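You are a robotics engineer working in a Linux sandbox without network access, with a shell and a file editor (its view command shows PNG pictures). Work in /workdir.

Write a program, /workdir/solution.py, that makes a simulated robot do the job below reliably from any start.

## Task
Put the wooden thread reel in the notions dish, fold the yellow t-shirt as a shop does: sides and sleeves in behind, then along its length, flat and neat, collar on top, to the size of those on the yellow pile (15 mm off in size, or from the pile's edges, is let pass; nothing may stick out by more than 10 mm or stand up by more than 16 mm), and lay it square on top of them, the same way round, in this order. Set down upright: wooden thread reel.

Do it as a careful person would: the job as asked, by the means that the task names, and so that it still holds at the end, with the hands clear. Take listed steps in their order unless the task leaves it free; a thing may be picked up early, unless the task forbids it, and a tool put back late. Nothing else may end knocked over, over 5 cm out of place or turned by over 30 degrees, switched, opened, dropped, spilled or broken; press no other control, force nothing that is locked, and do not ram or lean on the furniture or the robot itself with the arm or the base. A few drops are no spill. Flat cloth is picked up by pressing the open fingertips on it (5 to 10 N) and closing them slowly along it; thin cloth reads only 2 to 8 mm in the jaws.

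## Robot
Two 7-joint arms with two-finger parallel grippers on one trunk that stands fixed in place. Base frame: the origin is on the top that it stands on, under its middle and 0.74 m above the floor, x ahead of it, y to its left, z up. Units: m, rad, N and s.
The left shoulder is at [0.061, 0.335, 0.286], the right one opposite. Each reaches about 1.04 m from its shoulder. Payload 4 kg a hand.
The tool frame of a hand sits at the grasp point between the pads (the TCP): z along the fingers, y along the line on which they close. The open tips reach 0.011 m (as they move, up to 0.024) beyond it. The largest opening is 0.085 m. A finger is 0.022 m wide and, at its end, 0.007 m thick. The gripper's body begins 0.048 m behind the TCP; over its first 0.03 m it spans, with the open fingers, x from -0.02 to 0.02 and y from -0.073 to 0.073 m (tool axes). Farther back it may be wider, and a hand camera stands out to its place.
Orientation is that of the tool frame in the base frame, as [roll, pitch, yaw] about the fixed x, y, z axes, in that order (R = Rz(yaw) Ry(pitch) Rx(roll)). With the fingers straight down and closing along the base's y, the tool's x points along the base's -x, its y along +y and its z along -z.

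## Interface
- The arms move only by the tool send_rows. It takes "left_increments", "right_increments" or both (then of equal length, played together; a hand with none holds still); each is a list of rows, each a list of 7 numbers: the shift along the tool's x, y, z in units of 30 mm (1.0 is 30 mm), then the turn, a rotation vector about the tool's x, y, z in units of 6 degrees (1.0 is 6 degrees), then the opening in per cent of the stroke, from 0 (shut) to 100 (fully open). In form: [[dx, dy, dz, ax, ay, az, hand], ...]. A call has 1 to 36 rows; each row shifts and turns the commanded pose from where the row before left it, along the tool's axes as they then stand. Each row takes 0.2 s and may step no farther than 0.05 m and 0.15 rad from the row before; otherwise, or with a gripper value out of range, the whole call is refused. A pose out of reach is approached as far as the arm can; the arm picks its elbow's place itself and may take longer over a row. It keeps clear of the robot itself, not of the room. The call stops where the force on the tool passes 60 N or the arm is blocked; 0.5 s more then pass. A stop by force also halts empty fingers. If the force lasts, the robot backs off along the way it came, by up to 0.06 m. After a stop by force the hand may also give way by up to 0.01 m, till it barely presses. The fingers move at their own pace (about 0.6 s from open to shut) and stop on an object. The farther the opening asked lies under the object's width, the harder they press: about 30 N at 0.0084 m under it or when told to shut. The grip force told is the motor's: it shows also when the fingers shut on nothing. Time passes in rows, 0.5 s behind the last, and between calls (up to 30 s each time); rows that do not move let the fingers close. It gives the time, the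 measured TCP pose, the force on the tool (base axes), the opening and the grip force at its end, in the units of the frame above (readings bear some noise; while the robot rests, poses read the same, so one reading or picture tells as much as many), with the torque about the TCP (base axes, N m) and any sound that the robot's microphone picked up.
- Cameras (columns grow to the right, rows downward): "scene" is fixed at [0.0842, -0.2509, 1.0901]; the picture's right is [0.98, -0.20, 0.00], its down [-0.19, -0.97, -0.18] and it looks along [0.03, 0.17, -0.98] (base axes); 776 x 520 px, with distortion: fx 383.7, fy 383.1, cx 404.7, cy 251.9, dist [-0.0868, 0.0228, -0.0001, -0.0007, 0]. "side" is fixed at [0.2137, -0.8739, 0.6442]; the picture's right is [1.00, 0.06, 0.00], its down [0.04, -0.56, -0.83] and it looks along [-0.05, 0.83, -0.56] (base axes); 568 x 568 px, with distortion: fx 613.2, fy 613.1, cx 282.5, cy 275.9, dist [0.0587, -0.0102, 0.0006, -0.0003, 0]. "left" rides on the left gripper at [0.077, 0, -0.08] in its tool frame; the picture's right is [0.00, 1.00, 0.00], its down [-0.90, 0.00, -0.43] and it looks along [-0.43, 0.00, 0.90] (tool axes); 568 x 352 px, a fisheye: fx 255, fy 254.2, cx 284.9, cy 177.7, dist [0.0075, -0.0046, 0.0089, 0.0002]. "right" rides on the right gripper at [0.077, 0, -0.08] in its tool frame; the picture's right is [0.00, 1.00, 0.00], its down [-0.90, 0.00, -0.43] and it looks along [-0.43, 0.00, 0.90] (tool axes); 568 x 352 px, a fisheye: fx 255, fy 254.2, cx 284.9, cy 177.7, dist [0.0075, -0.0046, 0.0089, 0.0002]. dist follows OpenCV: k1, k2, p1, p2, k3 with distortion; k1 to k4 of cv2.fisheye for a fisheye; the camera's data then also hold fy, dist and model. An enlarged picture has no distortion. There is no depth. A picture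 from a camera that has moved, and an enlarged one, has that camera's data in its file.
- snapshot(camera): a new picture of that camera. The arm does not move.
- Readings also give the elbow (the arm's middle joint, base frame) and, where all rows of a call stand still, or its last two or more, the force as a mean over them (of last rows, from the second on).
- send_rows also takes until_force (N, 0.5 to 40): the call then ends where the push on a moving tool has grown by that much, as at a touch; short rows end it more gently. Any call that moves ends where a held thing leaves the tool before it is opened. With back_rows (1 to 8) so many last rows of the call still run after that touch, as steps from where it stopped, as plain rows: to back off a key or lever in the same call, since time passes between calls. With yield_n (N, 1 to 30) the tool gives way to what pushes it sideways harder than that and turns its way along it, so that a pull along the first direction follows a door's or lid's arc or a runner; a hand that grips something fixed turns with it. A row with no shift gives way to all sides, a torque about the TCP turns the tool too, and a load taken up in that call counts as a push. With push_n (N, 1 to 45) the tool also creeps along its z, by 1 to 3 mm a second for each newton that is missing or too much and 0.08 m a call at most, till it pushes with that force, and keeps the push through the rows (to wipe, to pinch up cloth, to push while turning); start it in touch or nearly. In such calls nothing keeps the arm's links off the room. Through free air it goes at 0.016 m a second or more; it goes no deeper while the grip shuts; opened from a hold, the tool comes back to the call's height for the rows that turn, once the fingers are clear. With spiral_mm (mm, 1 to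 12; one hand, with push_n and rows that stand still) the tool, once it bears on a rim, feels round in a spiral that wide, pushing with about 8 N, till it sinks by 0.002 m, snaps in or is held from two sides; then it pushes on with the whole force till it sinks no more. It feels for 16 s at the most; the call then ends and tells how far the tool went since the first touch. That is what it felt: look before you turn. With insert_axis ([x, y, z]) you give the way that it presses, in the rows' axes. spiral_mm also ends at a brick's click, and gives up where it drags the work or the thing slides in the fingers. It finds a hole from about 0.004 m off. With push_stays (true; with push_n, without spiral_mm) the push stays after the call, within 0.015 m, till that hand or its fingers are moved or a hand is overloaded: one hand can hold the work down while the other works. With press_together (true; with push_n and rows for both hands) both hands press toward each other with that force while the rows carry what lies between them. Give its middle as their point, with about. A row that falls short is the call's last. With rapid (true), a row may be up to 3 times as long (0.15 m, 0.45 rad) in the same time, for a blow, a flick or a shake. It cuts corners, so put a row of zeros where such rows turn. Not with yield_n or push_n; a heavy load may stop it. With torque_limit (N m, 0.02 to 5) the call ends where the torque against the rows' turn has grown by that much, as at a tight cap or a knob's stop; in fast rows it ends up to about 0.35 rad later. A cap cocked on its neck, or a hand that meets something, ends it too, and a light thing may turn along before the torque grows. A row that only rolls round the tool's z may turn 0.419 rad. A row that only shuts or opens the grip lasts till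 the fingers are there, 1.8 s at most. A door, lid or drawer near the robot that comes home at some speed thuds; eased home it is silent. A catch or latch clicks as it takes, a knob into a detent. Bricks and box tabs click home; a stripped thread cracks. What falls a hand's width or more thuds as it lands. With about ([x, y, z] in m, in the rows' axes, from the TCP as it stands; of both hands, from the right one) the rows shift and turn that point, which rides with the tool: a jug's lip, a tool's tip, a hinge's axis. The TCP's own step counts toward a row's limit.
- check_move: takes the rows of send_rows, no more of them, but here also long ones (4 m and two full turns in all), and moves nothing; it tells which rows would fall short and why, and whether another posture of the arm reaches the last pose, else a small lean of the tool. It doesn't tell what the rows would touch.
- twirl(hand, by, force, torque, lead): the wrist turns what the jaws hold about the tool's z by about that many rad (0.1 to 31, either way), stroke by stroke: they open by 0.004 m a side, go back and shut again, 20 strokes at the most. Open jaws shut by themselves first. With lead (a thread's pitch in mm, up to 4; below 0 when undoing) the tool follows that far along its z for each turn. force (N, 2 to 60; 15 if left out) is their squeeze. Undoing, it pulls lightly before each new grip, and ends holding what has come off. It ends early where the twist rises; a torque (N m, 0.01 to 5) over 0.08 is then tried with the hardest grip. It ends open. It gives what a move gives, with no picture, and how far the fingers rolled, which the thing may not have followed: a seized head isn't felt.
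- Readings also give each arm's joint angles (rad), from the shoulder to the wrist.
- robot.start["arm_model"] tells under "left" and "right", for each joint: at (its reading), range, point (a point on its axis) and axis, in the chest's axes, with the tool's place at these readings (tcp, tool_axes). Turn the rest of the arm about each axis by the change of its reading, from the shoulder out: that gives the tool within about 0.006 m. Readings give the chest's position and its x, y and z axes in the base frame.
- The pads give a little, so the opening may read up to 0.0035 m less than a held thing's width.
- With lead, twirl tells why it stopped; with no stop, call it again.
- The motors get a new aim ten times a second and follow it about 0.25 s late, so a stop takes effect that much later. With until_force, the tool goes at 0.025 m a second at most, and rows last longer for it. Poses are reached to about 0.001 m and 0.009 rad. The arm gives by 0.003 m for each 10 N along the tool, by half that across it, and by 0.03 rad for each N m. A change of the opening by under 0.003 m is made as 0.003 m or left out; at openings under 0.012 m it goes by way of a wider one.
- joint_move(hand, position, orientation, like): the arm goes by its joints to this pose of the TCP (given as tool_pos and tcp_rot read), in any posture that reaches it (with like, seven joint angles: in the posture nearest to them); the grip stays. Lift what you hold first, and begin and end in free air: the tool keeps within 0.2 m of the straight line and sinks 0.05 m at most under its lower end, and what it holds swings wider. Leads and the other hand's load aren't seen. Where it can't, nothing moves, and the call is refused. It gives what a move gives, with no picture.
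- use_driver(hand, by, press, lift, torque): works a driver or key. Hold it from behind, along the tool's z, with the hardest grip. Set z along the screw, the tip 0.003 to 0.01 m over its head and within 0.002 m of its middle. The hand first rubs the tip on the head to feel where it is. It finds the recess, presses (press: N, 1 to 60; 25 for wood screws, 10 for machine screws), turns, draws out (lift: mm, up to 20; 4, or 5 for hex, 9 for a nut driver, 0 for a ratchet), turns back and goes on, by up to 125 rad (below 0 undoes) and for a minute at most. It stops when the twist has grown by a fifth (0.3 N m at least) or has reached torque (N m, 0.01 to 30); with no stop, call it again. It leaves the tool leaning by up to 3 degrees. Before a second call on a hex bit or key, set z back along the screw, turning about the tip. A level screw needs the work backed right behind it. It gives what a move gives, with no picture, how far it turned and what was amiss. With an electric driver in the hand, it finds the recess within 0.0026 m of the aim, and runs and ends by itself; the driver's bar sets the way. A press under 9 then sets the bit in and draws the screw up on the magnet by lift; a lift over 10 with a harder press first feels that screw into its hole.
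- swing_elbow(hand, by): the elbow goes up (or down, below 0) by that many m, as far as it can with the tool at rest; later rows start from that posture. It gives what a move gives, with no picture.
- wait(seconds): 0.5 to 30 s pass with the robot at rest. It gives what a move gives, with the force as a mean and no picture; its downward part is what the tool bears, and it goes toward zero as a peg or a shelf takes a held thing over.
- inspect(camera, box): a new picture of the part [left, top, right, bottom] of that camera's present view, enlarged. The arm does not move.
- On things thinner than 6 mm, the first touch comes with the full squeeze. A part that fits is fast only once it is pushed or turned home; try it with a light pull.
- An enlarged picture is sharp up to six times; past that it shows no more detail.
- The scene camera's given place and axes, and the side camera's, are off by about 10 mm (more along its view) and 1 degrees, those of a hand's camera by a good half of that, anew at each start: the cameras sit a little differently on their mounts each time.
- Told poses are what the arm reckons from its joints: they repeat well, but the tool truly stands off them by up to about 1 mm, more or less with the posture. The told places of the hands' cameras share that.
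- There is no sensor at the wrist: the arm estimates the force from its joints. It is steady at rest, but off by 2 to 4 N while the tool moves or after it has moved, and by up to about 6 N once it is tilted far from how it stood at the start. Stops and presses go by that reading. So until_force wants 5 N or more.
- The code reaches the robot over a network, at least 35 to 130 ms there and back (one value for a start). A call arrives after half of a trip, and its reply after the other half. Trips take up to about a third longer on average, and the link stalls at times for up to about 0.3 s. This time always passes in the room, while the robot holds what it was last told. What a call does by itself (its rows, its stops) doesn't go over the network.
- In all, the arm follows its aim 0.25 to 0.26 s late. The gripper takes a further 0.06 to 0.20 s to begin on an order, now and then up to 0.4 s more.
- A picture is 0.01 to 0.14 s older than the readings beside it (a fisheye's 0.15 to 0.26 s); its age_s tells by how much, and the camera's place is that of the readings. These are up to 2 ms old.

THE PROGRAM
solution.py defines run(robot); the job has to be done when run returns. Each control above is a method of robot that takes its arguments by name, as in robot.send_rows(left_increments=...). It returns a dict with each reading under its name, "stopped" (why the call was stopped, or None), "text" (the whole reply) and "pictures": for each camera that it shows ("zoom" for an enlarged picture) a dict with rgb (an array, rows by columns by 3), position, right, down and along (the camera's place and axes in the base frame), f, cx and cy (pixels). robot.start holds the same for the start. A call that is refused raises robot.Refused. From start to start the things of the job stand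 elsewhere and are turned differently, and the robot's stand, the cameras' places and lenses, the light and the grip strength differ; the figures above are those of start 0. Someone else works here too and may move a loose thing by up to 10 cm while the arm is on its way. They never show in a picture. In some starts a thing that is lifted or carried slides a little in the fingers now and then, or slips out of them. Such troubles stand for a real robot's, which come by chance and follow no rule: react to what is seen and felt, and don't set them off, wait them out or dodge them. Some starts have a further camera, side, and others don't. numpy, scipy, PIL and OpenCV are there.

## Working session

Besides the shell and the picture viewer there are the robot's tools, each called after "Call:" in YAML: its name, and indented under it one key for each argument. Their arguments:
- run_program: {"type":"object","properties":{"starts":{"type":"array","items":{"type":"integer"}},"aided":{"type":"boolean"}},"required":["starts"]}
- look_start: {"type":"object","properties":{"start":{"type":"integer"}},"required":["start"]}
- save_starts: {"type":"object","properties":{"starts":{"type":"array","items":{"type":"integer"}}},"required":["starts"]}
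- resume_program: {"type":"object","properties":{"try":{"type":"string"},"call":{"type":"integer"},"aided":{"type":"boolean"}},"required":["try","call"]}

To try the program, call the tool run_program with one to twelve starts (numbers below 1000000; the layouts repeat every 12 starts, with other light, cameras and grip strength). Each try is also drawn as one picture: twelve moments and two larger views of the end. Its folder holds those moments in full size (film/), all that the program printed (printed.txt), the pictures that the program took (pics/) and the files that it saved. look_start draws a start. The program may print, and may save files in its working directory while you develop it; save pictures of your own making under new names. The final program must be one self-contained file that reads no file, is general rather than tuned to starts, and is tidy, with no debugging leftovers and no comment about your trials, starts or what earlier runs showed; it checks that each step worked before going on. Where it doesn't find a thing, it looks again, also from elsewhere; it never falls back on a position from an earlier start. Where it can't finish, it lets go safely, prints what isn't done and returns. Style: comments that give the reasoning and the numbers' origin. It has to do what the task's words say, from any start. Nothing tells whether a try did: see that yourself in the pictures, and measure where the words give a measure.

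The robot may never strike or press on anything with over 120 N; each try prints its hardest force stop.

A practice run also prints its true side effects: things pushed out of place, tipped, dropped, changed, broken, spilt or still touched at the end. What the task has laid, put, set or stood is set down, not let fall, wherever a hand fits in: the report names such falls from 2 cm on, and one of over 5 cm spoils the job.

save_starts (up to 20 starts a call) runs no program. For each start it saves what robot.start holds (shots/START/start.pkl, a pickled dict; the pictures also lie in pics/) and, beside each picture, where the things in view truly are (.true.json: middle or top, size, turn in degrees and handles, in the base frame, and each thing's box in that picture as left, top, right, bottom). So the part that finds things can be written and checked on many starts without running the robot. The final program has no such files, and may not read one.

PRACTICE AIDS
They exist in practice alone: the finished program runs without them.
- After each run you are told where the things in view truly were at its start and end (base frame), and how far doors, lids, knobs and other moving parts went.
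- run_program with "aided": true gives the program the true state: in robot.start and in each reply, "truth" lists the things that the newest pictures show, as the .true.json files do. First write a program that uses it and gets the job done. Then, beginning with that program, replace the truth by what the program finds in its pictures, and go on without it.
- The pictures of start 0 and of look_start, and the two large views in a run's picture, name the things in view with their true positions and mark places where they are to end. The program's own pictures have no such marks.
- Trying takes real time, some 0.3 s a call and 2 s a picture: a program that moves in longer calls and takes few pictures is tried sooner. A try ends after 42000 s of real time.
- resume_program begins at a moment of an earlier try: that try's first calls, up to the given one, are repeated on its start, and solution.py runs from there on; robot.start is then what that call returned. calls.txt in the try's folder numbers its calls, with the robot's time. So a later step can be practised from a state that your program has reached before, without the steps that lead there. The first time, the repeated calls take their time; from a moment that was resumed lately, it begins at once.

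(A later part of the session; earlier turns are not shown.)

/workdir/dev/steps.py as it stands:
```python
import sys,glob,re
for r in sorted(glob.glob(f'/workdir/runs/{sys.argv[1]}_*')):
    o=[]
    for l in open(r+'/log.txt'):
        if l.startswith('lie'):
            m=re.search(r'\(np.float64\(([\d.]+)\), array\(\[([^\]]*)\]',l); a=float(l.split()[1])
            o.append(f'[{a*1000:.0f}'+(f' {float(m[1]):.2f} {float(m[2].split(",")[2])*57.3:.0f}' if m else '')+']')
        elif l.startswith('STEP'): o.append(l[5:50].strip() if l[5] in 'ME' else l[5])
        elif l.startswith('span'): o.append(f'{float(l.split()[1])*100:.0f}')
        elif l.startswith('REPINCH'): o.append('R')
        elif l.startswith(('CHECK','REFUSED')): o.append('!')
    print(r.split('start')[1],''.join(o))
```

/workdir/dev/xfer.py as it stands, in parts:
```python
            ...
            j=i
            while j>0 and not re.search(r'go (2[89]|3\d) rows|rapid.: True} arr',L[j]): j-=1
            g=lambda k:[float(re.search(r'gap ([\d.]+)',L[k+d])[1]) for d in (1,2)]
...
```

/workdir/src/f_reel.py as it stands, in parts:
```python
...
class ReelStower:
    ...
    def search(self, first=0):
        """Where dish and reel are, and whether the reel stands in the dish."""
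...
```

Call:
run_program:
  starts: [36,37,38,39,40,41,42,43,44,45,46,47]
  aided: true

```text
start 36: the program ran to its end; ended at 1027 s after 454 calls; force stops 0; side effects: none; picture: runs/042_start36/film.png
truly, at the start (base frame, m): wooden thread reel middle [0.191, 0.326, 0.025], turned 66.0 degrees; notions dish top [0.297, 0.296, 0.004], turned 75.0 degrees; yellow t-shirt middle [0.242, -0.264, 0.029], its own corners (two of the hem, then the upper outer ends) [[0.301, -0.241, 0.002], [0.281, -0.305, 0.002], [0.249, -0.35, 0.004], [0.218, -0.237, 0.001]], the middle of its top edge [0.234, -0.325, 0.027], 22% lying open; folded yellow t-shirt middle [0.192, 0.058, 0.03], turned 111.0 degrees; folded yellow t-shirt middle [0.196, 0.063, 0.01], turned 109.0 degrees; notions dish middle [0.297, 0.296, 0.014], turned 75.0 degrees
truly, at the end (base frame, m): wooden thread reel middle [0.295, 0.296, 0.029], turned 61.0 degrees; notions dish top [0.297, 0.296, 0.004], turned 75.0 degrees; yellow t-shirt middle [0.151, -0.411, 0.011], its own corners (two of the hem, then the upper outer ends) [[0.171, -0.182, 0.004], [0.234, -0.381, 0.012], [0.087, -0.583, 0.001], [0.325, -0.355, 0.003]], the middle of its top edge [0.15, -0.522, 0.002], 41% lying open; notions dish middle [0.297, 0.296, 0.014], turned 75.0 degrees; folded yellow t-shirt middle [0.192, 0.058, 0.03], turned 111.0 degrees; folded yellow t-shirt middle [0.196, 0.063, 0.01], turned 109.0 degrees
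truly, parts that move: red bobbins drawer slides from 0 (shut) to 129 (open) mm: 0 at the start, 0 to 0 on the way, 0 at the end; red thread drawer slides from 0 (shut) to 129 (open) mm: 0 at the start, 0 to 0 on the way, 0 at the end; red beads drawer slides from 0 (shut) to 129 (open) mm: 0 at the start, 0 to 0 on the way, 0 at the end; red buttons drawer slides from 0 (shut) to 129 (open) mm: 0 at the start, 0 to 0 on the way, 0 at the end; pink beads drawer slides from 0 (shut) to 129 (open) mm: 0 at the start, 0 to 0 on the way, 0 at the end; pink buttons drawer slides from 0 (shut) to 129 (open) mm: 0 at the start, 0 to 0 on the way, 0 at the end; pink thread drawer slides from 0 (shut) to 129 (open) mm: 0 at the start, 0 to 0 on the way, 0 at the end; dress form torso turns from 0 (shut) to 360 (open) degrees: -0 at the start, -0 to -0 on the way, -0 at the end
Not done: fold the shirt and lay it on the pile (time).
hhhhtadVadVadsVasMvavasvadvavasvadsvad

start 37: the program ran to its end; ended at 595 s after 297 calls; force stops 0; side effects: none; picture: runs/042_start37/film.png
truly, at the start (base frame, m): wooden thread reel middle [0.17, 0.37, 0.025], turned 100.0 degrees; notions dish top [0.284, 0.368, 0.004], turned 99.0 degrees; yellow t-shirt middle [0.216, -0.143, 0.029], its own corners (two of the hem, then the upper outer ends) [[0.271, -0.112, 0.002], [0.26, -0.178, 0.002], [0.234, -0.227, 0.004], [0.189, -0.119, 0.001]], the middle of its top edge [0.216, -0.204, 0.027], 22% lying open; red thread drawer middle [0.195, 0.6, 0.262], slid to 0.0 (shut 0.0, open 0.129); red bobbins drawer middle [0.195, 0.6, 0.354], slid to 0.0 (shut 0.0, open 0.129); red beads drawer middle [0.195, 0.6, 0.17], slid to 0.0 (shut 0.0, open 0.129); notions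 dish middle [0.284, 0.368, 0.014], turned 99.0 degrees; pink thread drawer middle [0.195, 0.715, 0.262], slid to 0.0 (shut 0.0, open 0.129); folded yellow t-shirt middle [0.228, 0.125, 0.03], turned 74.0 degrees; pink bobbins drawer middle [0.195, 0.715, 0.354], slid to 0.0 (shut 0.0, open 0.129); red buttons drawer middle [0.195, 0.6, 0.078], slid to 0.0 (shut 0.0, open 0.129); folded yellow t-shirt middle [0.238, 0.131, 0.01], turned 71.0 degrees; pink beads drawer middle [0.195, 0.715, 0.17], slid to 0.0 (shut 0.0, open 0.129); pink buttons drawer middle [0.195, 0.715, 0.078], slid to 0.0 (shut 0.0, open 0.129)
truly, at the end (base frame, m): wooden thread reel middle [0.282, 0.369, 0.029], turned 90.0 degrees; notions dish top [0.284, 0.368, 0.004], turned 99.0 degrees; yellow t-shirt middle [0.24, 0.116, 0.053], its own corners (two of the hem, then the upper outer ends) [[0.148, 0.094, 0.046], [0.177, 0.172, 0.044], [0.201, 0.096, 0.051], [0.215, 0.167, 0.066]], the middle of its top edge [0.134, 0.144, 0.042], 30% lying open; folded yellow t-shirt middle [0.228, 0.125, 0.03], turned 74.0 degrees; folded yellow t-shirt middle [0.238, 0.131, 0.01], turned 71.0 degrees; notions dish middle [0.284, 0.368, 0.014], turned 99.0 degrees
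truly, parts that move: red thread drawer slides from 0 (shut) to 129 (open) mm: 0 at the start, 0 to 0 on the way, 0 at the end; red bobbins drawer slides from 0 (shut) to 129 (open) mm: 0 at the start, 0 to 0 on the way, 0 at the end; red beads drawer slides from 0 (shut) to 129 (open) mm: 0 at the start, 0 to 0 on the way, 0 at the end; pink thread drawer slides from 0 (shut) to 129 (open) mm: 0 at the start, 0 to 0 on the way, 0 at the end; pink bobbins drawer slides from 0 (shut) to 129 (open) mm: 0 at the start, 0 to 0 on the way, 0 at the end; red buttons drawer slides from 0 (shut) to 129 (open) mm: 0 at the start, 0 to 0 on the way, 0 at the end; pink beads drawer slides from 0 (shut) to 129 (open) mm: 0 at the start, 0 to 0 on the way, 0 at the end; pink buttons drawer slides from 0 (shut) to 129 (open) mm: 0 at the start, 0 to 0 on the way, 0 at the end
hMhtavadvadscflp

start 38: the program ran to its end; ended at 1166 s after 507 calls; force stops 0; side effects: none; picture: runs/042_start38/film.png
truly, at the start (base frame, m): wooden thread reel middle [0.176, 0.341, 0.025], turned 52.0 degrees; notions dish top [0.313, 0.347, 0.004], turned 57.0 degrees; yellow t-shirt middle [0.192, -0.18, 0.029], its own corners (two of the hem, then the upper outer ends) [[0.248, -0.148, 0.002], [0.237, -0.214, 0.002], [0.212, -0.264, 0.004], [0.165, -0.157, 0.001]], the middle of its top edge [0.194, -0.242, 0.027], 21% lying open; folded yellow t-shirt middle [0.218, 0.117, 0.03], turned 105.0 degrees; folded yellow t-shirt middle [0.222, 0.121, 0.01], turned 102.0 degrees
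truly, at the end (base frame, m): wooden thread reel middle [0.31, 0.346, 0.029], turned 52.0 degrees; notions dish top [0.313, 0.347, 0.004], turned 57.0 degrees; yellow t-shirt middle [0.34, -0.41, 0.022], its own corners (two of the hem, then the upper outer ends) [[0.367, -0.305, 0.002], [0.393, -0.222, 0.006], [0.258, -0.4, 0.009], [0.309, -0.435, 0.001]], the middle of its top edge [0.287, -0.528, 0.021], 32% lying open; notions dish middle [0.313, 0.347, 0.014], turned 57.0 degrees; folded yellow t-shirt middle [0.218, 0.118, 0.03], turned 104.0 degrees; folded yellow t-shirt middle [0.222, 0.122, 0.01], turned 102.0 degrees
truly, parts that move: red bobbins drawer slides from 0 (shut) to 129 (open) mm: 0 at the start, 0 to 0 on the way, 0 at the end; red thread drawer slides from 0 (shut) to 129 (open) mm: 0 at the start, 0 to 0 on the way, 0 at the end; red beads drawer slides from 0 (shut) to 129 (open) mm: 0 at the start, 0 to 0 on the way, 0 at the end; red buttons drawer slides from 0 (shut) to 129 (open) mm: 0 at the start, 0 to 0 on the way, 0 at the end; pink beads drawer slides from 0 (shut) to 129 (open) mm: 0 at the start, 0 to 0 on the way, 0 at the end; pink buttons drawer slides from 0 (shut) to 129 (open) mm: 0 at the start, 0 to 0 on the way, 0 at the end; pink thread drawer slides from 0 (shut) to 129 (open) mm: 0 at the start, 0 to 0 on the way, 0 at the end; pink bobbins drawer slides from 0 (shut) to 129 (open) mm: 0 at the start, 0 to 0 on the way, 0 at the end
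Not done: fold the shirt and lay it on the pile (time).
hMhhhtavaVasvadsssVavasVavadvadsVacflpO

start 39: the program ran to its end; ended at 1054 s after 483 calls; force stops 0; side effects: sheep shirt is still touched; picture: runs/042_start39/film.png
truly, at the start (base frame, m): wooden thread reel middle [0.192, 0.322, 0.025], turned 50.0 degrees; notions dish top [0.296, 0.346, 0.004], turned 110.0 degrees; yellow t-shirt middle [0.266, -0.247, 0.029], its own corners (two of the hem, then the upper outer ends) [[0.327, -0.231, 0.002], [0.3, -0.292, 0.002], [0.263, -0.333, 0.004], [0.245, -0.217, 0.001]], the middle of its top edge [0.251, -0.307, 0.027], 21% lying open; folded yellow t-shirt middle [0.19, 0.102, 0.03], turned 72.0 degrees; folded yellow t-shirt middle [0.201, 0.108, 0.01], turned 69.0 degrees
truly, at the end (base frame, m): wooden thread reel middle [0.293, 0.346, 0.029], turned 59.0 degrees; notions dish top [0.296, 0.346, 0.004], turned 110.0 degrees; yellow t-shirt middle [0.154, -0.37, 0.011], its own corners (two of the hem, then the upper outer ends) [[0.135, -0.511, 0.004], [0.274, -0.413, 0.004], [0.158, -0.121, 0.001], [0.106, -0.559, 0.011]], the middle of its top edge [0.185, -0.339, 0.015], 43% lying open; notions dish middle [0.296, 0.346, 0.014], turned 110.0 degrees; folded yellow t-shirt middle [0.19, 0.103, 0.03], turned 72.0 degrees; folded yellow t-shirt middle [0.201, 0.108, 0.01], turned 69.0 degrees
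truly, parts that move: red thread drawer slides from 0 (shut) to 129 (open) mm: 0 at the start, 0 to 0 on the way, 0 at the end; red beads drawer slides from 0 (shut) to 129 (open) mm: 0 at the start, 0 to 0 on the way, 0 at the end; red bobbins drawer slides from 0 (shut) to 129 (open) mm: 0 at the start, 0 to 0 on the way, 0 at the end; red buttons drawer slides from 0 (shut) to 129 (open) mm: 0 at the start, 0 to 0 on the way, 0 at the end; pink beads drawer slides from 0 (shut) to 129 (open) mm: 0 at the start, 0 to 0 on the way, 0 at the end; pink buttons drawer slides from 0 (shut) to 129 (open) mm: 0 at the start, 0 to 0 on the way, 0 at the end; pink thread drawer slides from 0 (shut) to 129 (open) mm: 0 at the start, 0 to 0 on the way, 0 at the end; dress form torso turns from 0 (shut) to 360 (open) degrees: -0 at the start, -0 to -0 on the way, -0 at the end
Not done: fold the shirt and lay it on the pile (time).
htavaVasvadscccflpOhtadvadsvadva

start 40: the program ran to its end; ended at 1072 s after 478 calls; force stops 0; side effects: none; picture: runs/042_start40/film.png
truly, at the start (base frame, m): wooden thread reel middle [0.17, 0.362, 0.025], turned 81.0 degrees; notions dish top [0.338, 0.361, 0.004], turned 90.0 degrees; yellow t-shirt middle [0.244, -0.195, 0.029], its own corners (two of the hem, then the upper outer ends) [[0.301, -0.166, 0.002], [0.287, -0.232, 0.002], [0.26, -0.28, 0.004], [0.218, -0.171, 0.001]], the middle of its top edge [0.242, -0.257, 0.027], 21% lying open; folded yellow t-shirt middle [0.228, 0.122, 0.03], turned 98.0 degrees; folded yellow t-shirt middle [0.233, 0.127, 0.01], turned 96.0 degrees
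truly, at the end (base frame, m): wooden thread reel middle [0.336, 0.361, 0.029], turned 73.0 degrees; notions dish top [0.338, 0.361, 0.004], turned 90.0 degrees; yellow t-shirt middle [0.234, 0.126, 0.052], its own corners (two of the hem, then the upper outer ends) [[0.144, 0.052, 0.039], [0.158, 0.168, 0.046], [0.204, 0.113, 0.047], [0.198, 0.167, 0.063]], the middle of its top edge [0.127, 0.106, 0.041], 30% lying open; folded yellow t-shirt middle [0.228, 0.122, 0.03], turned 98.0 degrees; notions dish middle [0.338, 0.361, 0.014], turned 90.0 degrees; folded yellow t-shirt middle [0.233, 0.127, 0.01], turned 96.0 degrees
truly, parts that move: red bobbins drawer slides from 0 (shut) to 129 (open) mm: 0 at the start, 0 to 0 on the way, 0 at the end; red thread drawer slides from 0 (shut) to 129 (open) mm: 0 at the start, 0 to 0 on the way, 0 at the end; red beads drawer slides from 0 (shut) to 129 (open) mm: 0 at the start, 0 to 0 on the way, 0 at the end; red buttons drawer slides from 0 (shut) to 129 (open) mm: 0 at the start, 0 to 0 on the way, 0 at the end; pink beads drawer slides from 0 (shut) to 129 (open) mm: 0 at the start, 0 to 0 on the way, 0 at the end; pink buttons drawer slides from 0 (shut) to 129 (open) mm: 0 at the start, 0 to 0 on the way, 0 at the end; pink thread drawer slides from 0 (shut) to 129 (open) mm: 0 at the start, 0 to 0 on the way, 0 at the end; pink bobbins drawer slides from 0 (shut) to 129 (open) mm: 0 at the start, 0 to 0 on the way, 0 at the end
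hhtavasvasccflpMhhtavadvadvadsccflp

start 41: the program ran to its end; ended at 1155 s after 502 calls; force stops 0; side effects: none; picture: runs/042_start41/film.png
truly, at the start (base frame, m): wooden thread reel middle [0.151, 0.303, 0.025], turned 88.0 degrees; notions dish top [0.296, 0.332, 0.004], turned 80.0 degrees; yellow t-shirt middle [0.213, -0.28, 0.029], its own corners (two of the hem, then the upper outer ends) [[0.268, -0.249, 0.002], [0.257, -0.315, 0.002], [0.232, -0.364, 0.004], [0.185, -0.256, 0.001]], the middle of its top edge [0.213, -0.342, 0.027], 21% lying open; folded yellow t-shirt middle [0.186, 0.117, 0.03], turned 85.0 degrees; folded yellow t-shirt middle [0.193, 0.124, 0.01], turned 82.0 degrees
truly, at the end (base frame, m): wooden thread reel middle [0.293, 0.33, 0.029], turned 106.0 degrees; notions dish top [0.296, 0.332, 0.004], turned 80.0 degrees; yellow t-shirt middle [0.336, -0.452, 0.018], its own corners (two of the hem, then the upper outer ends) [[0.277, -0.567, 0.013], [0.25, -0.381, 0.002], [0.262, -0.348, 0.001], [0.291, -0.477, 0.011]], the middle of its top edge [0.276, -0.53, 0.006], 30% lying open; notions dish middle [0.296, 0.332, 0.014], turned 80.0 degrees; folded yellow t-shirt middle [0.186, 0.117, 0.03], turned 85.0 degrees; folded yellow t-shirt middle [0.193, 0.124, 0.01], turned 82.0 degrees
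truly, parts that move: red bobbins drawer slides from 0 (shut) to 129 (open) mm: 0 at the start, 0 to 0 on the way, 0 at the end; red thread drawer slides from 0 (shut) to 129 (open) mm: 0 at the start, 0 to 0 on the way, 0 at the end; red beads drawer slides from 0 (shut) to 129 (open) mm: 0 at the start, 0 to 0 on the way, 0 at the end; red buttons drawer slides from 0 (shut) to 129 (open) mm: 0 at the start, 0 to 0 on the way, 0 at the end; pink beads drawer slides from 0 (shut) to 129 (open) mm: 0 at the start, 0 to 0 on the way, 0 at the end; pink buttons drawer slides from 0 (shut) to 129 (open) mm: 0 at the start, 0 to 0 on the way, 0 at the end; pink thread drawer slides from 0 (shut) to 129 (open) mm: 0 at the start, 0 to 0 on the way, 0 at the end; dress form torso turns from 0 (shut) to 360 (open) degrees: -0 at the start, -0 to -0 on the way, -0 at the end
Not done: fold the shirt and lay it on the pile (time).
hhtadvaVaVadsvadsVasccflpMhhtasccflpO

start 42: the program ran to its end; ended at 553 s after 257 calls; force stops 0; side effects: none; picture: runs/042_start42/film.png
truly, at the start (base frame, m): wooden thread reel middle [0.192, 0.351, 0.025], turned 67.0 degrees; notions dish top [0.301, 0.334, 0.004], turned 78.0 degrees; yellow t-shirt middle [0.229, -0.22, 0.029], its own corners (two of the hem, then the upper outer ends) [[0.284, -0.189, 0.002], [0.273, -0.255, 0.002], [0.248, -0.304, 0.004], [0.201, -0.196, 0.001]], the middle of its top edge [0.229, -0.282, 0.027], 21% lying open; folded yellow t-shirt middle [0.228, 0.133, 0.03], turned 84.0 degrees; folded yellow t-shirt middle [0.235, 0.14, 0.01], turned 81.0 degrees; notions dish middle [0.301, 0.334, 0.014], turned 78.0 degrees
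truly, at the end (base frame, m): wooden thread reel middle [0.297, 0.331, 0.029], turned 59.0 degrees; notions dish top [0.301, 0.334, 0.004], turned 78.0 degrees; yellow t-shirt middle [0.238, 0.133, 0.05], its own corners (two of the hem, then the upper outer ends) [[0.131, 0.101, 0.043], [0.16, 0.19, 0.05], [0.222, 0.117, 0.046], [0.205, 0.179, 0.054]], the middle of its top edge [0.137, 0.149, 0.042], 30% lying open; folded yellow t-shirt middle [0.228, 0.133, 0.03], turned 84.0 degrees; notions dish middle [0.301, 0.334, 0.014], turned 78.0 degrees; folded yellow t-shirt middle [0.235, 0.14, 0.01], turned 81.0 degrees
truly, parts that move: red thread drawer slides from 0 (shut) to 129 (open) mm: 0 at the start, 0 to 0 on the way, 0 at the end; red beads drawer slides from 0 (shut) to 129 (open) mm: 0 at the start, 0 to 0 on the way, 0 at the end; red bobbins drawer slides from 0 (shut) to 129 (open) mm: 0 at the start, 0 to 0 on the way, 0 at the end; red buttons drawer slides from 0 (shut) to 129 (open) mm: 0 at the start, 0 to 0 on the way, 0 at the end; pink beads drawer slides from 0 (shut) to 129 (open) mm: 0 at the start, 0 to 0 on the way, 0 at the end; pink buttons drawer slides from 0 (shut) to 129 (open) mm: 0 at the start, 0 to 0 on the way, 0 at the end; pink thread drawer slides from 0 (shut) to 129 (open) mm: 0 at the start, 0 to 0 on the way, 0 at the end; dress form torso turns from 0 (shut) to 360 (open) degrees: -0 at the start, -0 to -0 on the way, -0 at the end
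hhhhhhhtasccflp

start 43: the program ran to its end; ended at 449 s after 220 calls; force stops 0; side effects: none; picture: runs/042_start43/film.png
truly, at the start (base frame, m): wooden thread reel middle [0.154, 0.346, 0.025], turned 106.0 degrees; notions dish top [0.333, 0.311, 0.004], turned 111.0 degrees; yellow t-shirt middle [0.263, -0.218, 0.029], its own corners (two of the hem, then the upper outer ends) [[0.327, -0.212, 0.002], [0.29, -0.268, 0.002], [0.247, -0.303, 0.004], [0.248, -0.186, 0.001]], the middle of its top edge [0.239, -0.275, 0.027], 22% lying open; folded yellow t-shirt middle [0.201, 0.101, 0.03], turned 97.0 degrees; folded yellow t-shirt middle [0.205, 0.106, 0.01], turned 94.0 degrees
truly, at the end (base frame, m): wooden thread reel middle [0.329, 0.314, 0.029], turned 95.0 degrees; notions dish top [0.333, 0.311, 0.004], turned 111.0 degrees; yellow t-shirt middle [0.204, 0.102, 0.051], its own corners (two of the hem, then the upper outer ends) [[0.127, 0.023, 0.038], [0.129, 0.151, 0.048], [0.201, 0.104, 0.046], [0.152, 0.123, 0.056]], the middle of its top edge [0.093, 0.095, 0.033], 32% lying open; notions dish middle [0.333, 0.311, 0.014], turned 111.0 degrees; folded yellow t-shirt middle [0.201, 0.101, 0.03], turned 97.0 degrees; folded yellow t-shirt middle [0.205, 0.106, 0.01], turned 94.0 degrees
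truly, parts that move: red bobbins drawer slides from 0 (shut) to 129 (open) mm: 0 at the start, 0 to 0 on the way, 0 at the end; red thread drawer slides from 0 (shut) to 129 (open) mm: 0 at the start, 0 to 0 on the way, 0 at the end; red beads drawer slides from 0 (shut) to 129 (open) mm: 0 at the start, 0 to 0 on the way, 0 at the end; red buttons drawer slides from 0 (shut) to 129 (open) mm: 0 at the start, 0 to 0 on the way, 0 at the end; pink beads drawer slides from 0 (shut) to 129 (open) mm: 0 at the start, 0 to 0 on the way, 0 at the end; pink buttons drawer slides from 0 (shut) to 129 (open) mm: 0 at the start, 0 to 0 on the way, 0 at the end; pink thread drawer slides from 0 (shut) to 129 (open) mm: 0 at the start, 0 to 0 on the way, 0 at the end; pink bobbins drawer slides from 0 (shut) to 129 (open) mm: 0 at the start, 0 to 0 on the way, 0 at the end
htaccflp

start 44: the program ran to its end; ended at 128 s after 70 calls; force stops 0; side effects: none; picture: runs/042_start44/film.png
truly, at the start (base frame, m): wooden thread reel middle [0.185, 0.371, 0.025], turned 68.0 degrees; notions dish top [0.29, 0.344, 0.004], turned 158.0 degrees; yellow t-shirt middle [0.169, -0.186, 0.029], its own corners (two of the hem, then the upper outer ends) [[0.218, -0.145, 0.002], [0.22, -0.212, 0.002], [0.204, -0.265, 0.004], [0.138, -0.169, 0.001]], the middle of its top edge [0.182, -0.247, 0.027], 22% lying open; folded yellow t-shirt middle [0.246, 0.087, 0.03], turned 92.0 degrees; folded yellow t-shirt middle [0.25, 0.094, 0.01], turned 89.0 degrees
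truly, at the end (base frame, m): wooden thread reel middle [0.182, 0.331, 0.017], turned -2.0 degrees; notions dish top [0.29, 0.344, 0.004], turned 158.0 degrees; yellow t-shirt middle [0.169, -0.186, 0.029], its own corners (two of the hem, then the upper outer ends) [[0.218, -0.145, 0.002], [0.22, -0.212, 0.002], [0.204, -0.265, 0.004], [0.138, -0.169, 0.001]], the middle of its top edge [0.182, -0.247, 0.027], 22% lying open; folded yellow t-shirt middle [0.246, 0.087, 0.03], turned 92.0 degrees; notions dish middle [0.29, 0.344, 0.014], turned 158.0 degrees; folded yellow t-shirt middle [0.25, 0.094, 0.01], turned 89.0 degrees
truly, parts that move: red bobbins drawer slides from 0 (shut) to 129 (open) mm: 0 at the start, 0 to 0 on the way, 0 at the end; red thread drawer slides from 0 (shut) to 129 (open) mm: 0 at the start, 0 to 0 on the way, 0 at the end; red beads drawer slides from 0 (shut) to 129 (open) mm: 0 at the start, 0 to 0 on the way, 0 at the end; red buttons drawer slides from 0 (shut) to 129 (open) mm: 0 at the start, 0 to 0 on the way, 0 at the end; pink beads drawer slides from 0 (shut) to 129 (open) mm: 0 at the start, 0 to 0 on the way, 0 at the end; pink buttons drawer slides from 0 (shut) to 129 (open) mm: 0 at the start, 0 to 0 on the way, 0 at the end; pink thread drawer slides from 0 (shut) to 129 (open) mm: 0 at the start, 0 to 0 on the way, 0 at the end; pink bobbins drawer slides from 0 (shut) to 129 (open) mm: 0 at the start, 0 to 0 on the way, 0 at the end
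Not done: put the reel in the dish; fold the shirt and lay it on the pile (the reel could not be set in the dish).
MMMMMM

start 45: the program ran to its end; ended at 631 s after 306 calls; force stops 0; side effects: none; picture: runs/042_start45/film.png
truly, at the start (base frame, m): wooden thread reel middle [0.174, 0.385, 0.025], turned 64.0 degrees; notions dish top [0.284, 0.309, 0.004], turned 97.0 degrees; yellow t-shirt middle [0.271, -0.165, 0.029], its own corners (two of the hem, then the upper outer ends) [[0.334, -0.16, 0.002], [0.297, -0.215, 0.002], [0.254, -0.25, 0.004], [0.255, -0.133, 0.001]], the middle of its top edge [0.246, -0.222, 0.027], 21% lying open; folded yellow t-shirt middle [0.214, 0.108, 0.03], turned 67.0 degrees; folded yellow t-shirt middle [0.227, 0.113, 0.01], turned 64.0 degrees; notions dish middle [0.284, 0.309, 0.014], turned 97.0 degrees
truly, at the end (base frame, m): wooden thread reel middle [0.281, 0.31, 0.029], turned 33.0 degrees; notions dish top [0.284, 0.309, 0.004], turned 97.0 degrees; yellow t-shirt middle [0.22, 0.107, 0.052], its own corners (two of the hem, then the upper outer ends) [[0.121, 0.112, 0.043], [0.159, 0.173, 0.052], [0.177, 0.101, 0.047], [0.205, 0.166, 0.062]], the middle of its top edge [0.124, 0.146, 0.042], 29% lying open; notions dish middle [0.284, 0.309, 0.014], turned 97.0 degrees; folded yellow t-shirt middle [0.214, 0.108, 0.03], turned 67.0 degrees; folded yellow t-shirt middle [0.227, 0.113, 0.01], turned 64.0 degrees
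truly, parts that move: red bobbins drawer slides from 0 (shut) to 129 (open) mm: 0 at the start, 0 to 0 on the way, 0 at the end; red thread drawer slides from 0 (shut) to 129 (open) mm: 0 at the start, 0 to 0 on the way, 0 at the end; red beads drawer slides from 0 (shut) to 129 (open) mm: 0 at the start, 0 to 0 on the way, 0 at the end; red buttons drawer slides from 0 (shut) to 129 (open) mm: 0 at the start, 0 to 0 on the way, 0 at the end; pink beads drawer slides from 0 (shut) to 129 (open) mm: 0 at the start, 0 to 0 on the way, 0 at the end; pink buttons drawer slides from 0 (shut) to 129 (open) mm: 0 at the start, 0 to 0 on the way, 0 at the end; pink thread drawer slides from 0 (shut) to 129 (open) mm: 0 at the start, 0 to 0 on the way, 0 at the end; dress form torso turns from 0 (shut) to 360 (open) degrees: -0 at the start, -0 to -0 on the way, -0 at the end
htavadvadscccflp

start 46: the program ran to its end; ended at 978 s after 473 calls; force stops 0; side effects: none; picture: runs/042_start46/film.png
truly, at the start (base frame, m): wooden thread reel middle [0.171, 0.323, 0.025], turned 118.0 degrees; notions dish top [0.3, 0.354, 0.004], turned 111.0 degrees; yellow t-shirt middle [0.236, -0.138, 0.029], its own corners (two of the hem, then the upper outer ends) [[0.297, -0.122, 0.002], [0.27, -0.183, 0.002], [0.233, -0.224, 0.004], [0.215, -0.108, 0.001]], the middle of its top edge [0.221, -0.198, 0.027], 22% lying open; folded yellow t-shirt middle [0.232, 0.095, 0.03], turned 61.0 degrees; folded yellow t-shirt middle [0.246, 0.097, 0.01], turned 58.0 degrees; red bobbins drawer middle [0.195, 0.6, 0.354], slid to 0.0 (shut 0.0, open 0.129); red thread drawer middle [0.195, 0.6, 0.262], slid to 0.0 (shut 0.0, open 0.129); red beads drawer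 middle [0.195, 0.6, 0.17], slid to 0.0 (shut 0.0, open 0.129); notions dish middle [0.3, 0.354, 0.014], turned 111.0 degrees; pink bobbins drawer middle [0.195, 0.715, 0.354], slid to 0.0 (shut 0.0, open 0.129); pink thread drawer middle [0.195, 0.715, 0.262], slid to 0.0 (shut 0.0, open 0.129); red buttons drawer middle [0.195, 0.6, 0.078], slid to 0.0 (shut 0.0, open 0.129); pink beads drawer middle [0.195, 0.715, 0.17], slid to 0.0 (shut 0.0, open 0.129)
truly, at the end (base frame, m): wooden thread reel middle [0.298, 0.356, 0.029], turned 129.0 degrees; notions dish top [0.3, 0.354, 0.004], turned 111.0 degrees; yellow t-shirt middle [0.24, 0.088, 0.051], its own corners (two of the hem, then the upper outer ends) [[0.132, 0.074, 0.042], [0.216, 0.212, 0.035], [0.21, 0.083, 0.047], [0.239, 0.148, 0.056]], the middle of its top edge [0.146, 0.135, 0.042], 31% lying open; folded yellow t-shirt middle [0.232, 0.095, 0.03], turned 61.0 degrees; notions dish middle [0.3, 0.354, 0.014], turned 111.0 degrees; folded yellow t-shirt middle [0.246, 0.097, 0.01], turned 58.0 degrees
truly, parts that move: red bobbins drawer slides from 0 (shut) to 129 (open) mm: 0 at the start, 0 to 0 on the way, 0 at the end; red thread drawer slides from 0 (shut) to 129 (open) mm: 0 at the start, 0 to 0 on the way, 0 at the end; red beads drawer slides from 0 (shut) to 129 (open) mm: 0 at the start, 0 to 0 on the way, 0 at the end; pink bobbins drawer slides from 0 (shut) to 129 (open) mm: 0 at the start, 0 to 0 on the way, 0 at the end; pink thread drawer slides from 0 (shut) to 129 (open) mm: 0 at the start, 0 to 0 on the way, 0 at the end; red buttons drawer slides from 0 (shut) to 129 (open) mm: 0 at the start, 0 to 0 on the way, 0 at the end; pink beads drawer slides from 0 (shut)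 to 129 (open) mm: 0 at the start, 0 to 0 on the way, 0 at the end; pink buttons drawer slides from 0 (shut) to 129 (open) mm: 0 at the start, 0 to 0 on the way, 0 at the end
htavadscflpOhtavasvascflp

start 47: the program ran to its end; ended at 1008 s after 443 calls; force stops 0; side effects: none; picture: runs/042_start47/film.png
truly, at the start (base frame, m): wooden thread reel middle [0.207, 0.329, 0.025], turned 113.0 degrees; notions dish top [0.319, 0.324, 0.004], turned 121.0 degrees; yellow t-shirt middle [0.238, -0.216, 0.029], its own corners (two of the hem, then the upper outer ends) [[0.299, -0.199, 0.002], [0.273, -0.26, 0.002], [0.236, -0.302, 0.004], [0.217, -0.187, 0.001]], the middle of its top edge [0.224, -0.276, 0.027], 21% lying open; folded yellow t-shirt middle [0.237, 0.067, 0.03], turned 62.0 degrees; folded yellow t-shirt middle [0.251, 0.069, 0.01], turned 59.0 degrees; notions dish middle [0.319, 0.324, 0.014], turned 121.0 degrees
truly, at the end (base frame, m): wooden thread reel middle [0.316, 0.325, 0.029], turned 113.0 degrees; notions dish top [0.319, 0.324, 0.004], turned 121.0 degrees; yellow t-shirt middle [0.272, -0.457, 0.023], its own corners (two of the hem, then the upper outer ends) [[0.31, -0.509, 0.005], [0.294, -0.548, 0.055], [0.311, -0.572, 0.025], [0.245, -0.421, 0.006]], the middle of its top edge [0.334, -0.479, 0.022], 25% lying open; notions dish middle [0.319, 0.324, 0.014], turned 121.0 degrees; folded yellow t-shirt middle [0.237, 0.067, 0.03], turned 62.0 degrees; folded yellow t-shirt middle [0.251, 0.069, 0.01], turned 59.0 degrees
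truly, parts that move: red beads drawer slides from 0 (shut) to 129 (open) mm: 0 at the start, 0 to 0 on the way, 0 at the end; red thread drawer slides from 0 (shut) to 129 (open) mm: 0 at the start, 0 to 0 on the way, 0 at the end; red buttons drawer slides from 0 (shut) to 129 (open) mm: 0 at the start, 0 to 0 on the way, 0 at the end; pink beads drawer slides from 0 (shut) to 129 (open) mm: 0 at the start, 0 to 0 on the way, 0 at the end; pink buttons drawer slides from 0 (shut) to 129 (open) mm: 0 at the start, 0 to 0 on the way, 0 at the end; pink thread drawer slides from 0 (shut) to 129 (open) mm: 0 at the start, 0 to 0 on the way, 0 at the end; dress form torso turns from 0 (shut) to 360 (open) degrees: -0 at the start, -0 to -0 on the way, -0 at the end
Not done: fold the shirt and lay it on the pile (time).
hhtavasvadvadvadvadvadsccflpOhMh
```

```bash
cd /workdir; python3 dev/steps.py 042 | cut -c1-700; python3 dev/xfer.py '042*' | cut -c10-; grep -h -E '^reel|STEP' runs/042_start44/log.txt | cut -c1-150
```

```text
36 [26]h[21]h[35]h[32]h[37]ta39[81 0.92 173]d46[64 0.84 -48]Va39[78 0.94 162]d47[63 0.85 -47]Va38[83 0.94 165]d44[66 0.89 -62]s[80 0.82 -76]Va32[70 0.86 -110]sMISHAP a hand does not get to its place[72 0.81 126]va31[43]va46[76 0.95 -54]s[79 0.81 -163]va30[83 0.89 177]d40[54 0.77 -60]va42[55 0.81 2]va38[70 0.89 -43]s[78 0.77 -159]va32[78 0.91 182]d47[65 0.86 -50]s[78 0.80 -163]va31[78 0.91 176]d44END
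37 [29]hRRRMISHAP the fingers get no firm hold of the cl[29]h[36]ta27[49 0.73 -99]va45[83 0.92 175]d47[60 0.79 -49]va40[89 0.94 171]d45[68 0.90 -57]s[84 0.86 -72]c[92 0.96 -81]flpEND
38 [29]hRRRMISHAP the fingers get no firm hold of the cl[29]h[34]h[34]h[31]ta33[33]va48[75 0.93 28]Va39[61 0.83 -124]s[54 0.76 -8]va34[86 0.92 173]d41[69 0.89 -57]s[85 0.84 -74]s[88 0.87 -78]s[80 0.85 -69]Va29[50 0.72 83]va41[71 0.91 -57]s[84 0.84 -78]Va30[52 0.77 13]va35[84 0.92 172]d42[47]va45[84 0.93 178]d46[67 0.88 -57]s[83 0.82 -76]Va39[90 0.95 -110]c[88 0.96 -81]flpOEND
39 [26]h[35]ta22[38]va39[77 0.90 34]Va44[67 0.94 -57]s[57 0.69 60]va41[88 0.92 174]d48[70 0.90 -43]s[91 0.89 -76]c[94 0.96 -82]c[92 0.96 -83]c[90 0.97 -83]flpO[31]h[35]ta40[84 0.93 170]d44[50 0.68 75]va43[86 0.94 -182]d48[72 0.92 -46]s[82 0.80 -68]va32[87 0.90 176]d43[61 0.78 -52]va41END
40 [28]hR[26]h[33]ta38[50 0.75 5]va43[61 0.85 -132]s[48 0.75 100]va42[59 0.84 -58]s[94 0.91 -71]c[88 0.96 -83]c[92 0.97 -81]flpMISHAP a fold has not come out to size[36]h[37]h[41]ta42[60 0.79 -63]va37[76 0.90 -179]d39[47]va37[81 0.94 169]d43[42]va46[84 0.93 165]d45[70 0.90 -57]s[84 0.83 -78]c[92 0.96 -84]c[90 0.97 -84]flpEND
41 [27]h[25]h[41]ta44[82 0.93 161]d24[79 0.93 -16]va34[73 0.92 49]Va41[64 0.83 -53]Va41[87 0.93 171]d48[71 0.92 -61]s[66 0.71 -162]va41[83 0.93 -181]d47[67 0.89 -45]s[73 0.82 -71]Va41[67 0.91 -128]s[94 0.91 -87]c[90 0.97 -78]c[86 0.95 -81]flpMISHAP a fold has not come out to size[36]h[32]h[36]ta44[62 0.83 -54]s[99 0.94 -80]c[93 0.97 -81]c[89 0.97 -80]flpOEND
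42 [28]h[23]h[30]h[39]h[35]h[32]h[38]h[47]ta45[64 0.86 -53]s[97 0.93 -81]c[93 0.97 -81]c[91 0.97 -81]flpEND
43 [27]h[37]ta27[70 0.88 -109]c[94 0.96 -79]c[89 0.95 -81]flpEND
44 MISHAP stopped in row 3 (left hand): the heldMISHAP the reel is no longer where it was seeMISHAP the reel is no longer where it was seeMISHAP the reel is no longer where it was seeMISHAP the reel is not in the fingersMISHAP the reel is no longer where it was seeEND
45 [28]h[36]ta31[69 0.79 167]va34[80 0.92 176]d47[46]va46[85 0.95 -181]d48[63 0.82 -46]s[88 0.88 -80]c[92 0.96 -82]c[92 0.97 -82]c[91 0.96 -82]flpEND
46 [29]h[37]ta27[44]va43[76 0.93 171]d46[65 0.87 -49]s[88 0.87 -76]c[92 0.97 -80]flpO[34]h[33]ta37[39]va41[68 0.90 -123]s[63 0.80 -113]va43[64 0.92 -65]s[96 0.91 -78]c[87 0.95 -83]flpEND
47 [27]h[29]h[42]ta18[61 0.73 153]va42[72 0.93 -43]s[70 0.75 -160]va36[83 0.94 175]d47[52 0.74 145]va36[84 0.93 170]d48[49 0.72 146]va37[86 0.92 178]d45[39]va44[79 0.92 -180]d47[56 0.77 -71]va45[83 0.92 160]d44[67 0.92 -67]s[95 0.91 -77]c[93 0.97 -83]c[90 0.97 -82]flpO[30]hRRRMISHAP the fingers get no firm hold of the cl[29]hEND
38 gap [6.4, 6.8] [4.8, 6.0] len 0.195 w 0.179 0.178 | neck [-22, 80] sh [113, -81] W 194 fold [-90, -85] hem [[-67, 5], [91, -6]] slv [[28, -59], [58, -65]] 0 top 0.081 t 8.4
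40 gap [6.4, 7.3] [5.9, 5.9] len 0.19 w 0.181 0.178 | neck [-4, 101] sh [99, -82] W 181 fold [-80, -83] hem [[-61, -9], [52, -37]] slv [[-3, -77], [49, -77]] 0 top 0.077 t 7.2
43 gap [4.8, 6.7] [4.3, 4.3] len 0.191 w 0.184 0.186 | neck [5, 108] sh [77, -94] W 171 fold [-82, -80] hem [[-69, -25], [54, -42]] slv [[-3, -110], [19, -63]] 0 top 0.081 t 7.4
reel [0.29008985 0.34649733] [0.185 0.372] False
STEP MISHAP stopped in row 3 (left hand): the held thing left the tool; the commanded pose is now the measured one
reel [0.28911558 0.34439734] [0.141 0.043] False
STEP MISHAP the reel is no longer where it was seen
reel [0.28916636 0.34422559] [0.141 0.043] False
STEP MISHAP the reel is no longer where it was seen
reel [0.28920558 0.34427735] [0.141 0.043] False
STEP MISHAP the reel is no longer where it was seen
reel [0.28871551 0.34616378] [0.176 0.332] False
STEP MISHAP the reel is not in the fingers
reel [0.28932843 0.34601182] [0.189 0.349] False
STEP MISHAP the reel is no longer where it was seen
STEP END
```

```bash
cd /workdir; python3 - <<'E'
s=open('/workdir/dev/xfer.py').read()
s=s.replace("go (2[89]|3\\d) rows|rapid.: True} arr","go (2[3-9]|3\\d) rows")
s=s.replace("            while j>0 and not re.search","            while j>0 and 'gap 2' not in L[j] or (j>0 and float(re.search(r'gap ([\\d.]+)',L[j])[1])<15): j-=1\n            while j>0 and not re.search")
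open('/workdir/dev/xfer.py','w').write(s)
E
python3 dev/xfer.py '042*' | cut -c10-; for s in 37 38 39 40 41 42 43 45 46 47; do echo "== $s"; grep -E '^size|^N pats|^N  true|^STEP (OFF|MISHAP a fold)' runs/042_start$s/log.txt | awk '/^N pats/{p=$0;next} /^N  true/{t=$0;next} {if(p){print p; print t; p=""} print} END{if(p){print p; print t}}' | sed 's/peaks.*//; s/  */ /g' | cut -c1-170; done
```

```text
37 gap [7.2, 6.8] [6.8, 6.0] len 0.191 w 0.18 0.177 | neck [-7, 96] sh [86, -76] W 162 fold [-90, -87] hem [[-50, -27], [31, -28]] slv [[-26, -79], [44, -71]] 0 top 0.08 t 5.7
38 gap [6.4, 6.8] [4.8, 6.0] len 0.195 w 0.179 0.178 | neck [-22, 80] sh [113, -81] W 194 fold [-90, -85] hem [[-67, 5], [91, -6]] slv [[28, -59], [58, -65]] 0 top 0.081 t 8.4
39 gap [5.2, 6.0] [4.7, 5.7] len 0.192 w 0.188 0.181 | neck [-3, 102] sh [88, -83] W 171 fold [-85, -83] hem [[-53, -33], [85, -16]] slv [[-15, -95], [41, -67]] 1 top 0.078 t 5.3
40 gap [6.4, 7.3] [5.9, 5.9] len 0.19 w 0.181 0.178 | neck [-4, 101] sh [99, -82] W 181 fold [-80, -83] hem [[-61, -9], [52, -37]] slv [[-3, -77], [49, -77]] 0 top 0.077 t 7.2
41 gap [5.9, 4.5] [5.9, 3.9] len 0.196 w 0.179 0.173 | neck [2, 85] sh [97, -96] W 193 fold [-92, -95] hem [[-44, 8], [43, -4]] slv [[-20, -83], [42, -57]] 1 top 0.08 t 5.4
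42 gap [6.9, 5.0] [6.3, 4.0] len 0.194 w 0.189 0.181 | neck [7, 95] sh [88, -91] W 179 fold [-80, -97] hem [[-42, -1], [49, -21]] slv [[-22, -90], [35, -67]] 1 top 0.076 t 6.0
43 gap [4.8, 6.7] [4.3, 4.3] len 0.191 w 0.184 0.186 | neck [5, 108] sh [77, -94] W 171 fold [-82, -80] hem [[-69, -25], [54, -42]] slv [[-3, -110], [19, -63]] 0 top 0.081 t 7.4
45 gap [6.5, 5.1] [5.4, 4.8] len 0.186 w 0.183 0.17 | neck [-4, 99] sh [89, -85] W 174 fold [-81, -86] hem [[-34, -13], [36, -22]] slv [[-18, -69], [51, -67]] 0 top 0.079 t 6.1
46 gap [6.9, 6.3] [6.3, 6.3] len 0.195 w 0.187 0.174 | neck [-8, 105] sh [95, -74] W 169 fold [-87, -85] hem [[-55, -60], [45, -48]] slv [[-4, -82], [40, -82]] 0 top 0.079 t 6.2
46 gap [5.9, 5.9] [5.3, 5.0] len 0.188 w 0.191 0.178 | neck [-9, 95] sh [108, -75] W 183 fold [-88, -86] hem [[-66, -19], [90, -26]] slv [[-13, -83], [58, -76]] 0 top 0.079 t 6.3
47 gap [6.5, 6.5] [6.5, 6.0] len 0.197 w 0.188 0.179 | neck [-10, 96] sh [96, -74] W 170 fold [-82, -91] hem [[-42, -17], [55, -26]] slv [[2, -86], [42, -87]] 0 top 0.08 t 5.3
== 37
size 0.387 [0.171 0.177 0.173 0.175 0.176 0.174 0.17 0.166 0.163 0.16 ] 0.0 88
size 0.192 [0.175 0.176 0.178 0.179 0.179 0.18 0.18 0.18 0.182 0.181] 0.0 94
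size 0.191 [0.18 0.182 0.183 0.184 0.183 0.183 0.182 0.182 0.179 0.177] 0.0 99
N pats over [-6. -6. 5. 5.] beyond [3. 5. 5. 5.] print [ -8. -52.] med/top 0.0625 0.0722 10066 
N true [[-52, 69], [31, 63], [-36, 19], [37, 25], [-8, 97]] 0.073 [[-93, 83], [-81, -97], [85, -90], [77, 90]]
== 38
size 0.383 [0.177 0.174 0.176 0.178 0.179 0.177 0.176 0.173 0.171 0.165] 0.0 89
size 0.198 [0.178 0.181 0.181 0.181 0.181 0.18 0.18 0.18 0.178 0.175] 0.0 91
size 0.195 [0.179 0.183 0.184 0.185 0.185 0.185 0.183 0.185 0.183 0.178] 0.0 92
N pats over [ 6. -15. 15. 6.] beyond [ 7. -10. 15. 7.] print [-28. -64.] med/top 0.0575 0.0694 10388 
N true [[-68, 85], [90, 74], [5, 22], [36, 14], [-22, 79]] 0.073 [[90, 74], [-105, 74], [-92, -101], [77, -93]]
STEP OFF
== 39
size 0.384 [0.171 0.173 0.17 0.174 0.175 0.175 0.174 0.172 0.171 0.165] 0.0 89
size 0.197 [0.184 0.182 0.18 0.18 0.182 0.181 0.18 0.179 0.179 0.179] 0.0 93
size 0.192 [0.188 0.187 0.185 0.183 0.185 0.186 0.184 0.183 0.181 0.181] 0.0 95
N pats over [ 1. -5. 12. -0.] beyond [ 4. 7. 14. 1.] print [-20. -43.] med/top 0.0608 0.0734 10244 
N true [[-55, 69], [84, 85], [-19, 7], [37, 34], [-4, 102]] 0.072 [[-87, 84], [-88, -88], [84, -80], [84, 85]]
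STEP OFF
== 40
size 0.384 [0.172 0.173 0.173 0.176 0.176 0.177 0.174 0.172 0.168 0.165] 0.0 88
size 0.193 [0.194 0.192 0.19 0.19 0.186 0.185 0.186 0.185 0.183 0.182] 0.0 93
size 0.19 [0.195 0.193 0.192 0.19 0.188 0.184 0.186 0.185 0.182 0.182] 0.0 94
STEP MISHAP a fold has not come out to size
size 0.387 [0.173 0.175 0.171 0.176 0.176 0.177 0.173 0.171 0.164 0.157] 0.0 89
size 0.192 [0.176 0.175 0.177 0.175 0.178 0.178 0.179 0.18 0.18 0.182] 0.0 94
size 0.19 [0.181 0.18 0.18 0.181 0.182 0.182 0.181 0.182 0.178 0.178] 0.0 93
N pats over [ 4. -3. -1. -2.] beyond [ 8. 8. -1. 2.] print [-16. -39.] med/top 0.0604 0.0694 10608 
N true [[-59, 93], [54, 62], [-7, 25], [47, 23], [-3, 102]] 0.071 [[98, 79], [-86, 88], [-86, -84], [83, -91]]
== 41
size 0.38 [0.173 0.174 0.172 0.175 0.177 0.179 0.175 0.169 0.166 0.164] 0.0 87
size 0.199 [0.192 0.189 0.185 0.183 0.181 0.18 0.18 0.177 0.177 0.177] 0.0 91
size 0.196 [0.196 0.194 0.191 0.188 0.186 0.184 0.18 0.181 0.178 0.175] 0.0 92
STEP MISHAP a fold has not come out to size
size 0.383 [0.176 0.172 0.169 0.172 0.174 0.171 0.169 0.166 0.165 0.161] 0.0 88
size 0.199 [0.173 0.175 0.173 0.174 0.174 0.173 0.173 0.173 0.174 0.173] 0.0 92
size 0.196 [0.179 0.178 0.176 0.177 0.179 0.177 0.178 0.176 0.175 0.173] 0.0 94
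N pats over [ 4. -9. 5. 5.] beyond [ 6. -7. 7. 6.] print [-19. -67.] med/top 0.0596 0.0675 10398 
N true [[-45, 93], [41, 80], [-19, 3], [44, 28], [0, 84]] 0.068 [[-97, 77], [-76, -101], [82, -100], [74, 79]]
STEP OFF
== 42
size 0.383 [0.174 0.172 0.172 0.173 0.175 0.178 0.175 0.17 0.166 0.162] 0.0 87
size 0.198 [0.185 0.184 0.18 0.178 0.178 0.179 0.178 0.178 0.18 0.181] 0.0 94
size 0.194 [0.189 0.188 0.185 0.183 0.184 0.182 0.182 0.181 0.181 0.181] 0.0 96
N pats over [ 2. -5. 2. 1.] beyond [6. 2. 5. 1.] print [-19. -54.] med/top 0.0581 0.0646 10825 
N true [[-42, 94], [50, 74], [-16, 5], [43, 28], [7, 93]] 0.068 [[-95, 77], [-91, -86], [78, -101], [95, 67]]
== 43
size 0.385 [0.175 0.175 0.173 0.177 0.179 0.18 0.177 0.176 0.172 0.166] 0.0 89
size 0.194 [0.181 0.186 0.188 0.186 0.184 0.184 0.184 0.181 0.181 0.186] 0.0 90
size 0.191 [0.184 0.187 0.186 0.187 0.185 0.187 0.185 0.184 0.185 0.186] 0.0 91
N pats over [ 7. -3. 6. -3.] beyond [7. 8. 8. 2.] print [-19. -42.] med/top 0.0625 0.0722 10471 
N true [[-71, 82], [56, 65], [1, -1], [26, 45], [5, 107]] 0.071 [[84, 83], [-89, 96], [-90, -86], [89, -91]]
== 45
size 0.386 [0.176 0.165 0.167 0.17 0.173 0.172 0.17 0.167 0.166 0.162] 0.0 88
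size 0.187 [0.179 0.178 0.175 0.174 0.175 0.176 0.175 0.172 0.171 0.171] 0.0 94
size 0.186 [0.183 0.182 0.182 0.179 0.179 0.179 0.176 0.175 0.172 0.17 ] 0.0 96
N pats over [-2. -9. -2. -2.] beyond [ 2. 3. -2. 2.] print [-12. -50.] med/top 0.0606 0.0708 9549 
N true [[-34, 86], [37, 76], [-22, 30], [49, 31], [-1, 97]] 0.071 [[-87, 87], [-88, -86], [80, -90], [88, 80]]
== 46
size 0.386 [0.176 0.174 0.172 0.171 0.173 0.172 0.17 0.167 0.163 0.157] 0.0 91
size 0.196 [0.183 0.182 0.183 0.18 0.181 0.182 0.181 0.181 0.18 0.18 ] 0.0 98
size 0.195 [0.187 0.186 0.186 0.186 0.184 0.181 0.181 0.178 0.176 0.174] 0.0 100
N pats over [ 2. -8. 4. 3.] beyond [ 3. 13. 6. 3.] print [ -9. -38.] med/top 0.0632 0.0709 10451 
N true [[-58, 53], [44, 59], [-13, 25], [31, 23], [-7, 105]] 0.071 [[-81, 86], [-84, -95], [75, -90], [94, 87]]
STEP OFF
size 0.379 [0.168 0.171 0.17 0.175 0.177 0.177 0.175 0.175 0.174 0.17 ] 0.0 89
size 0.191 [0.184 0.182 0.182 0.184 0.183 0.181 0.181 0.18 0.179 0.179] 0.0 90
size 0.188 [0.191 0.192 0.19 0.19 0.187 0.184 0.183 0.183 0.181 0.178] 0.0 93
N pats over [ 4. -6. 7. 2.] beyond [7. 4. 9. 3.] print [-22. -50.] med/top 0.0607 0.071 10438 
N true [[-68, 76], [94, 69], [-22, 12], [49, 18], [-8, 93]] 0.071 [[-84, 86], [-85, -94], [81, -86], [99, 73]]
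== 47
size 0.379 [0.174 0.174 0.177 0.178 0.18 0.18 0.179 0.176 0.174 0.169] 0.0 88
size 0.197 [0.184 0.183 0.179 0.179 0.181 0.182 0.182 0.184 0.184 0.181] 0.0 95
size 0.197 [0.188 0.19 0.187 0.184 0.185 0.186 0.187 0.187 0.185 0.179] 0.0 99
N pats over [-2. -5. 9. 1.] beyond [ 3. 5. 10. 2.] print [-28. -49.] med/top 0.0627 0.0684 10145 
N true [[-42, 80], [55, 70], [-8, 10], [33, 7], [-10, 96]] 0.068 [[-86, 87], [-97, -88], [73, -95], [87, 70]]
STEP OFF
```

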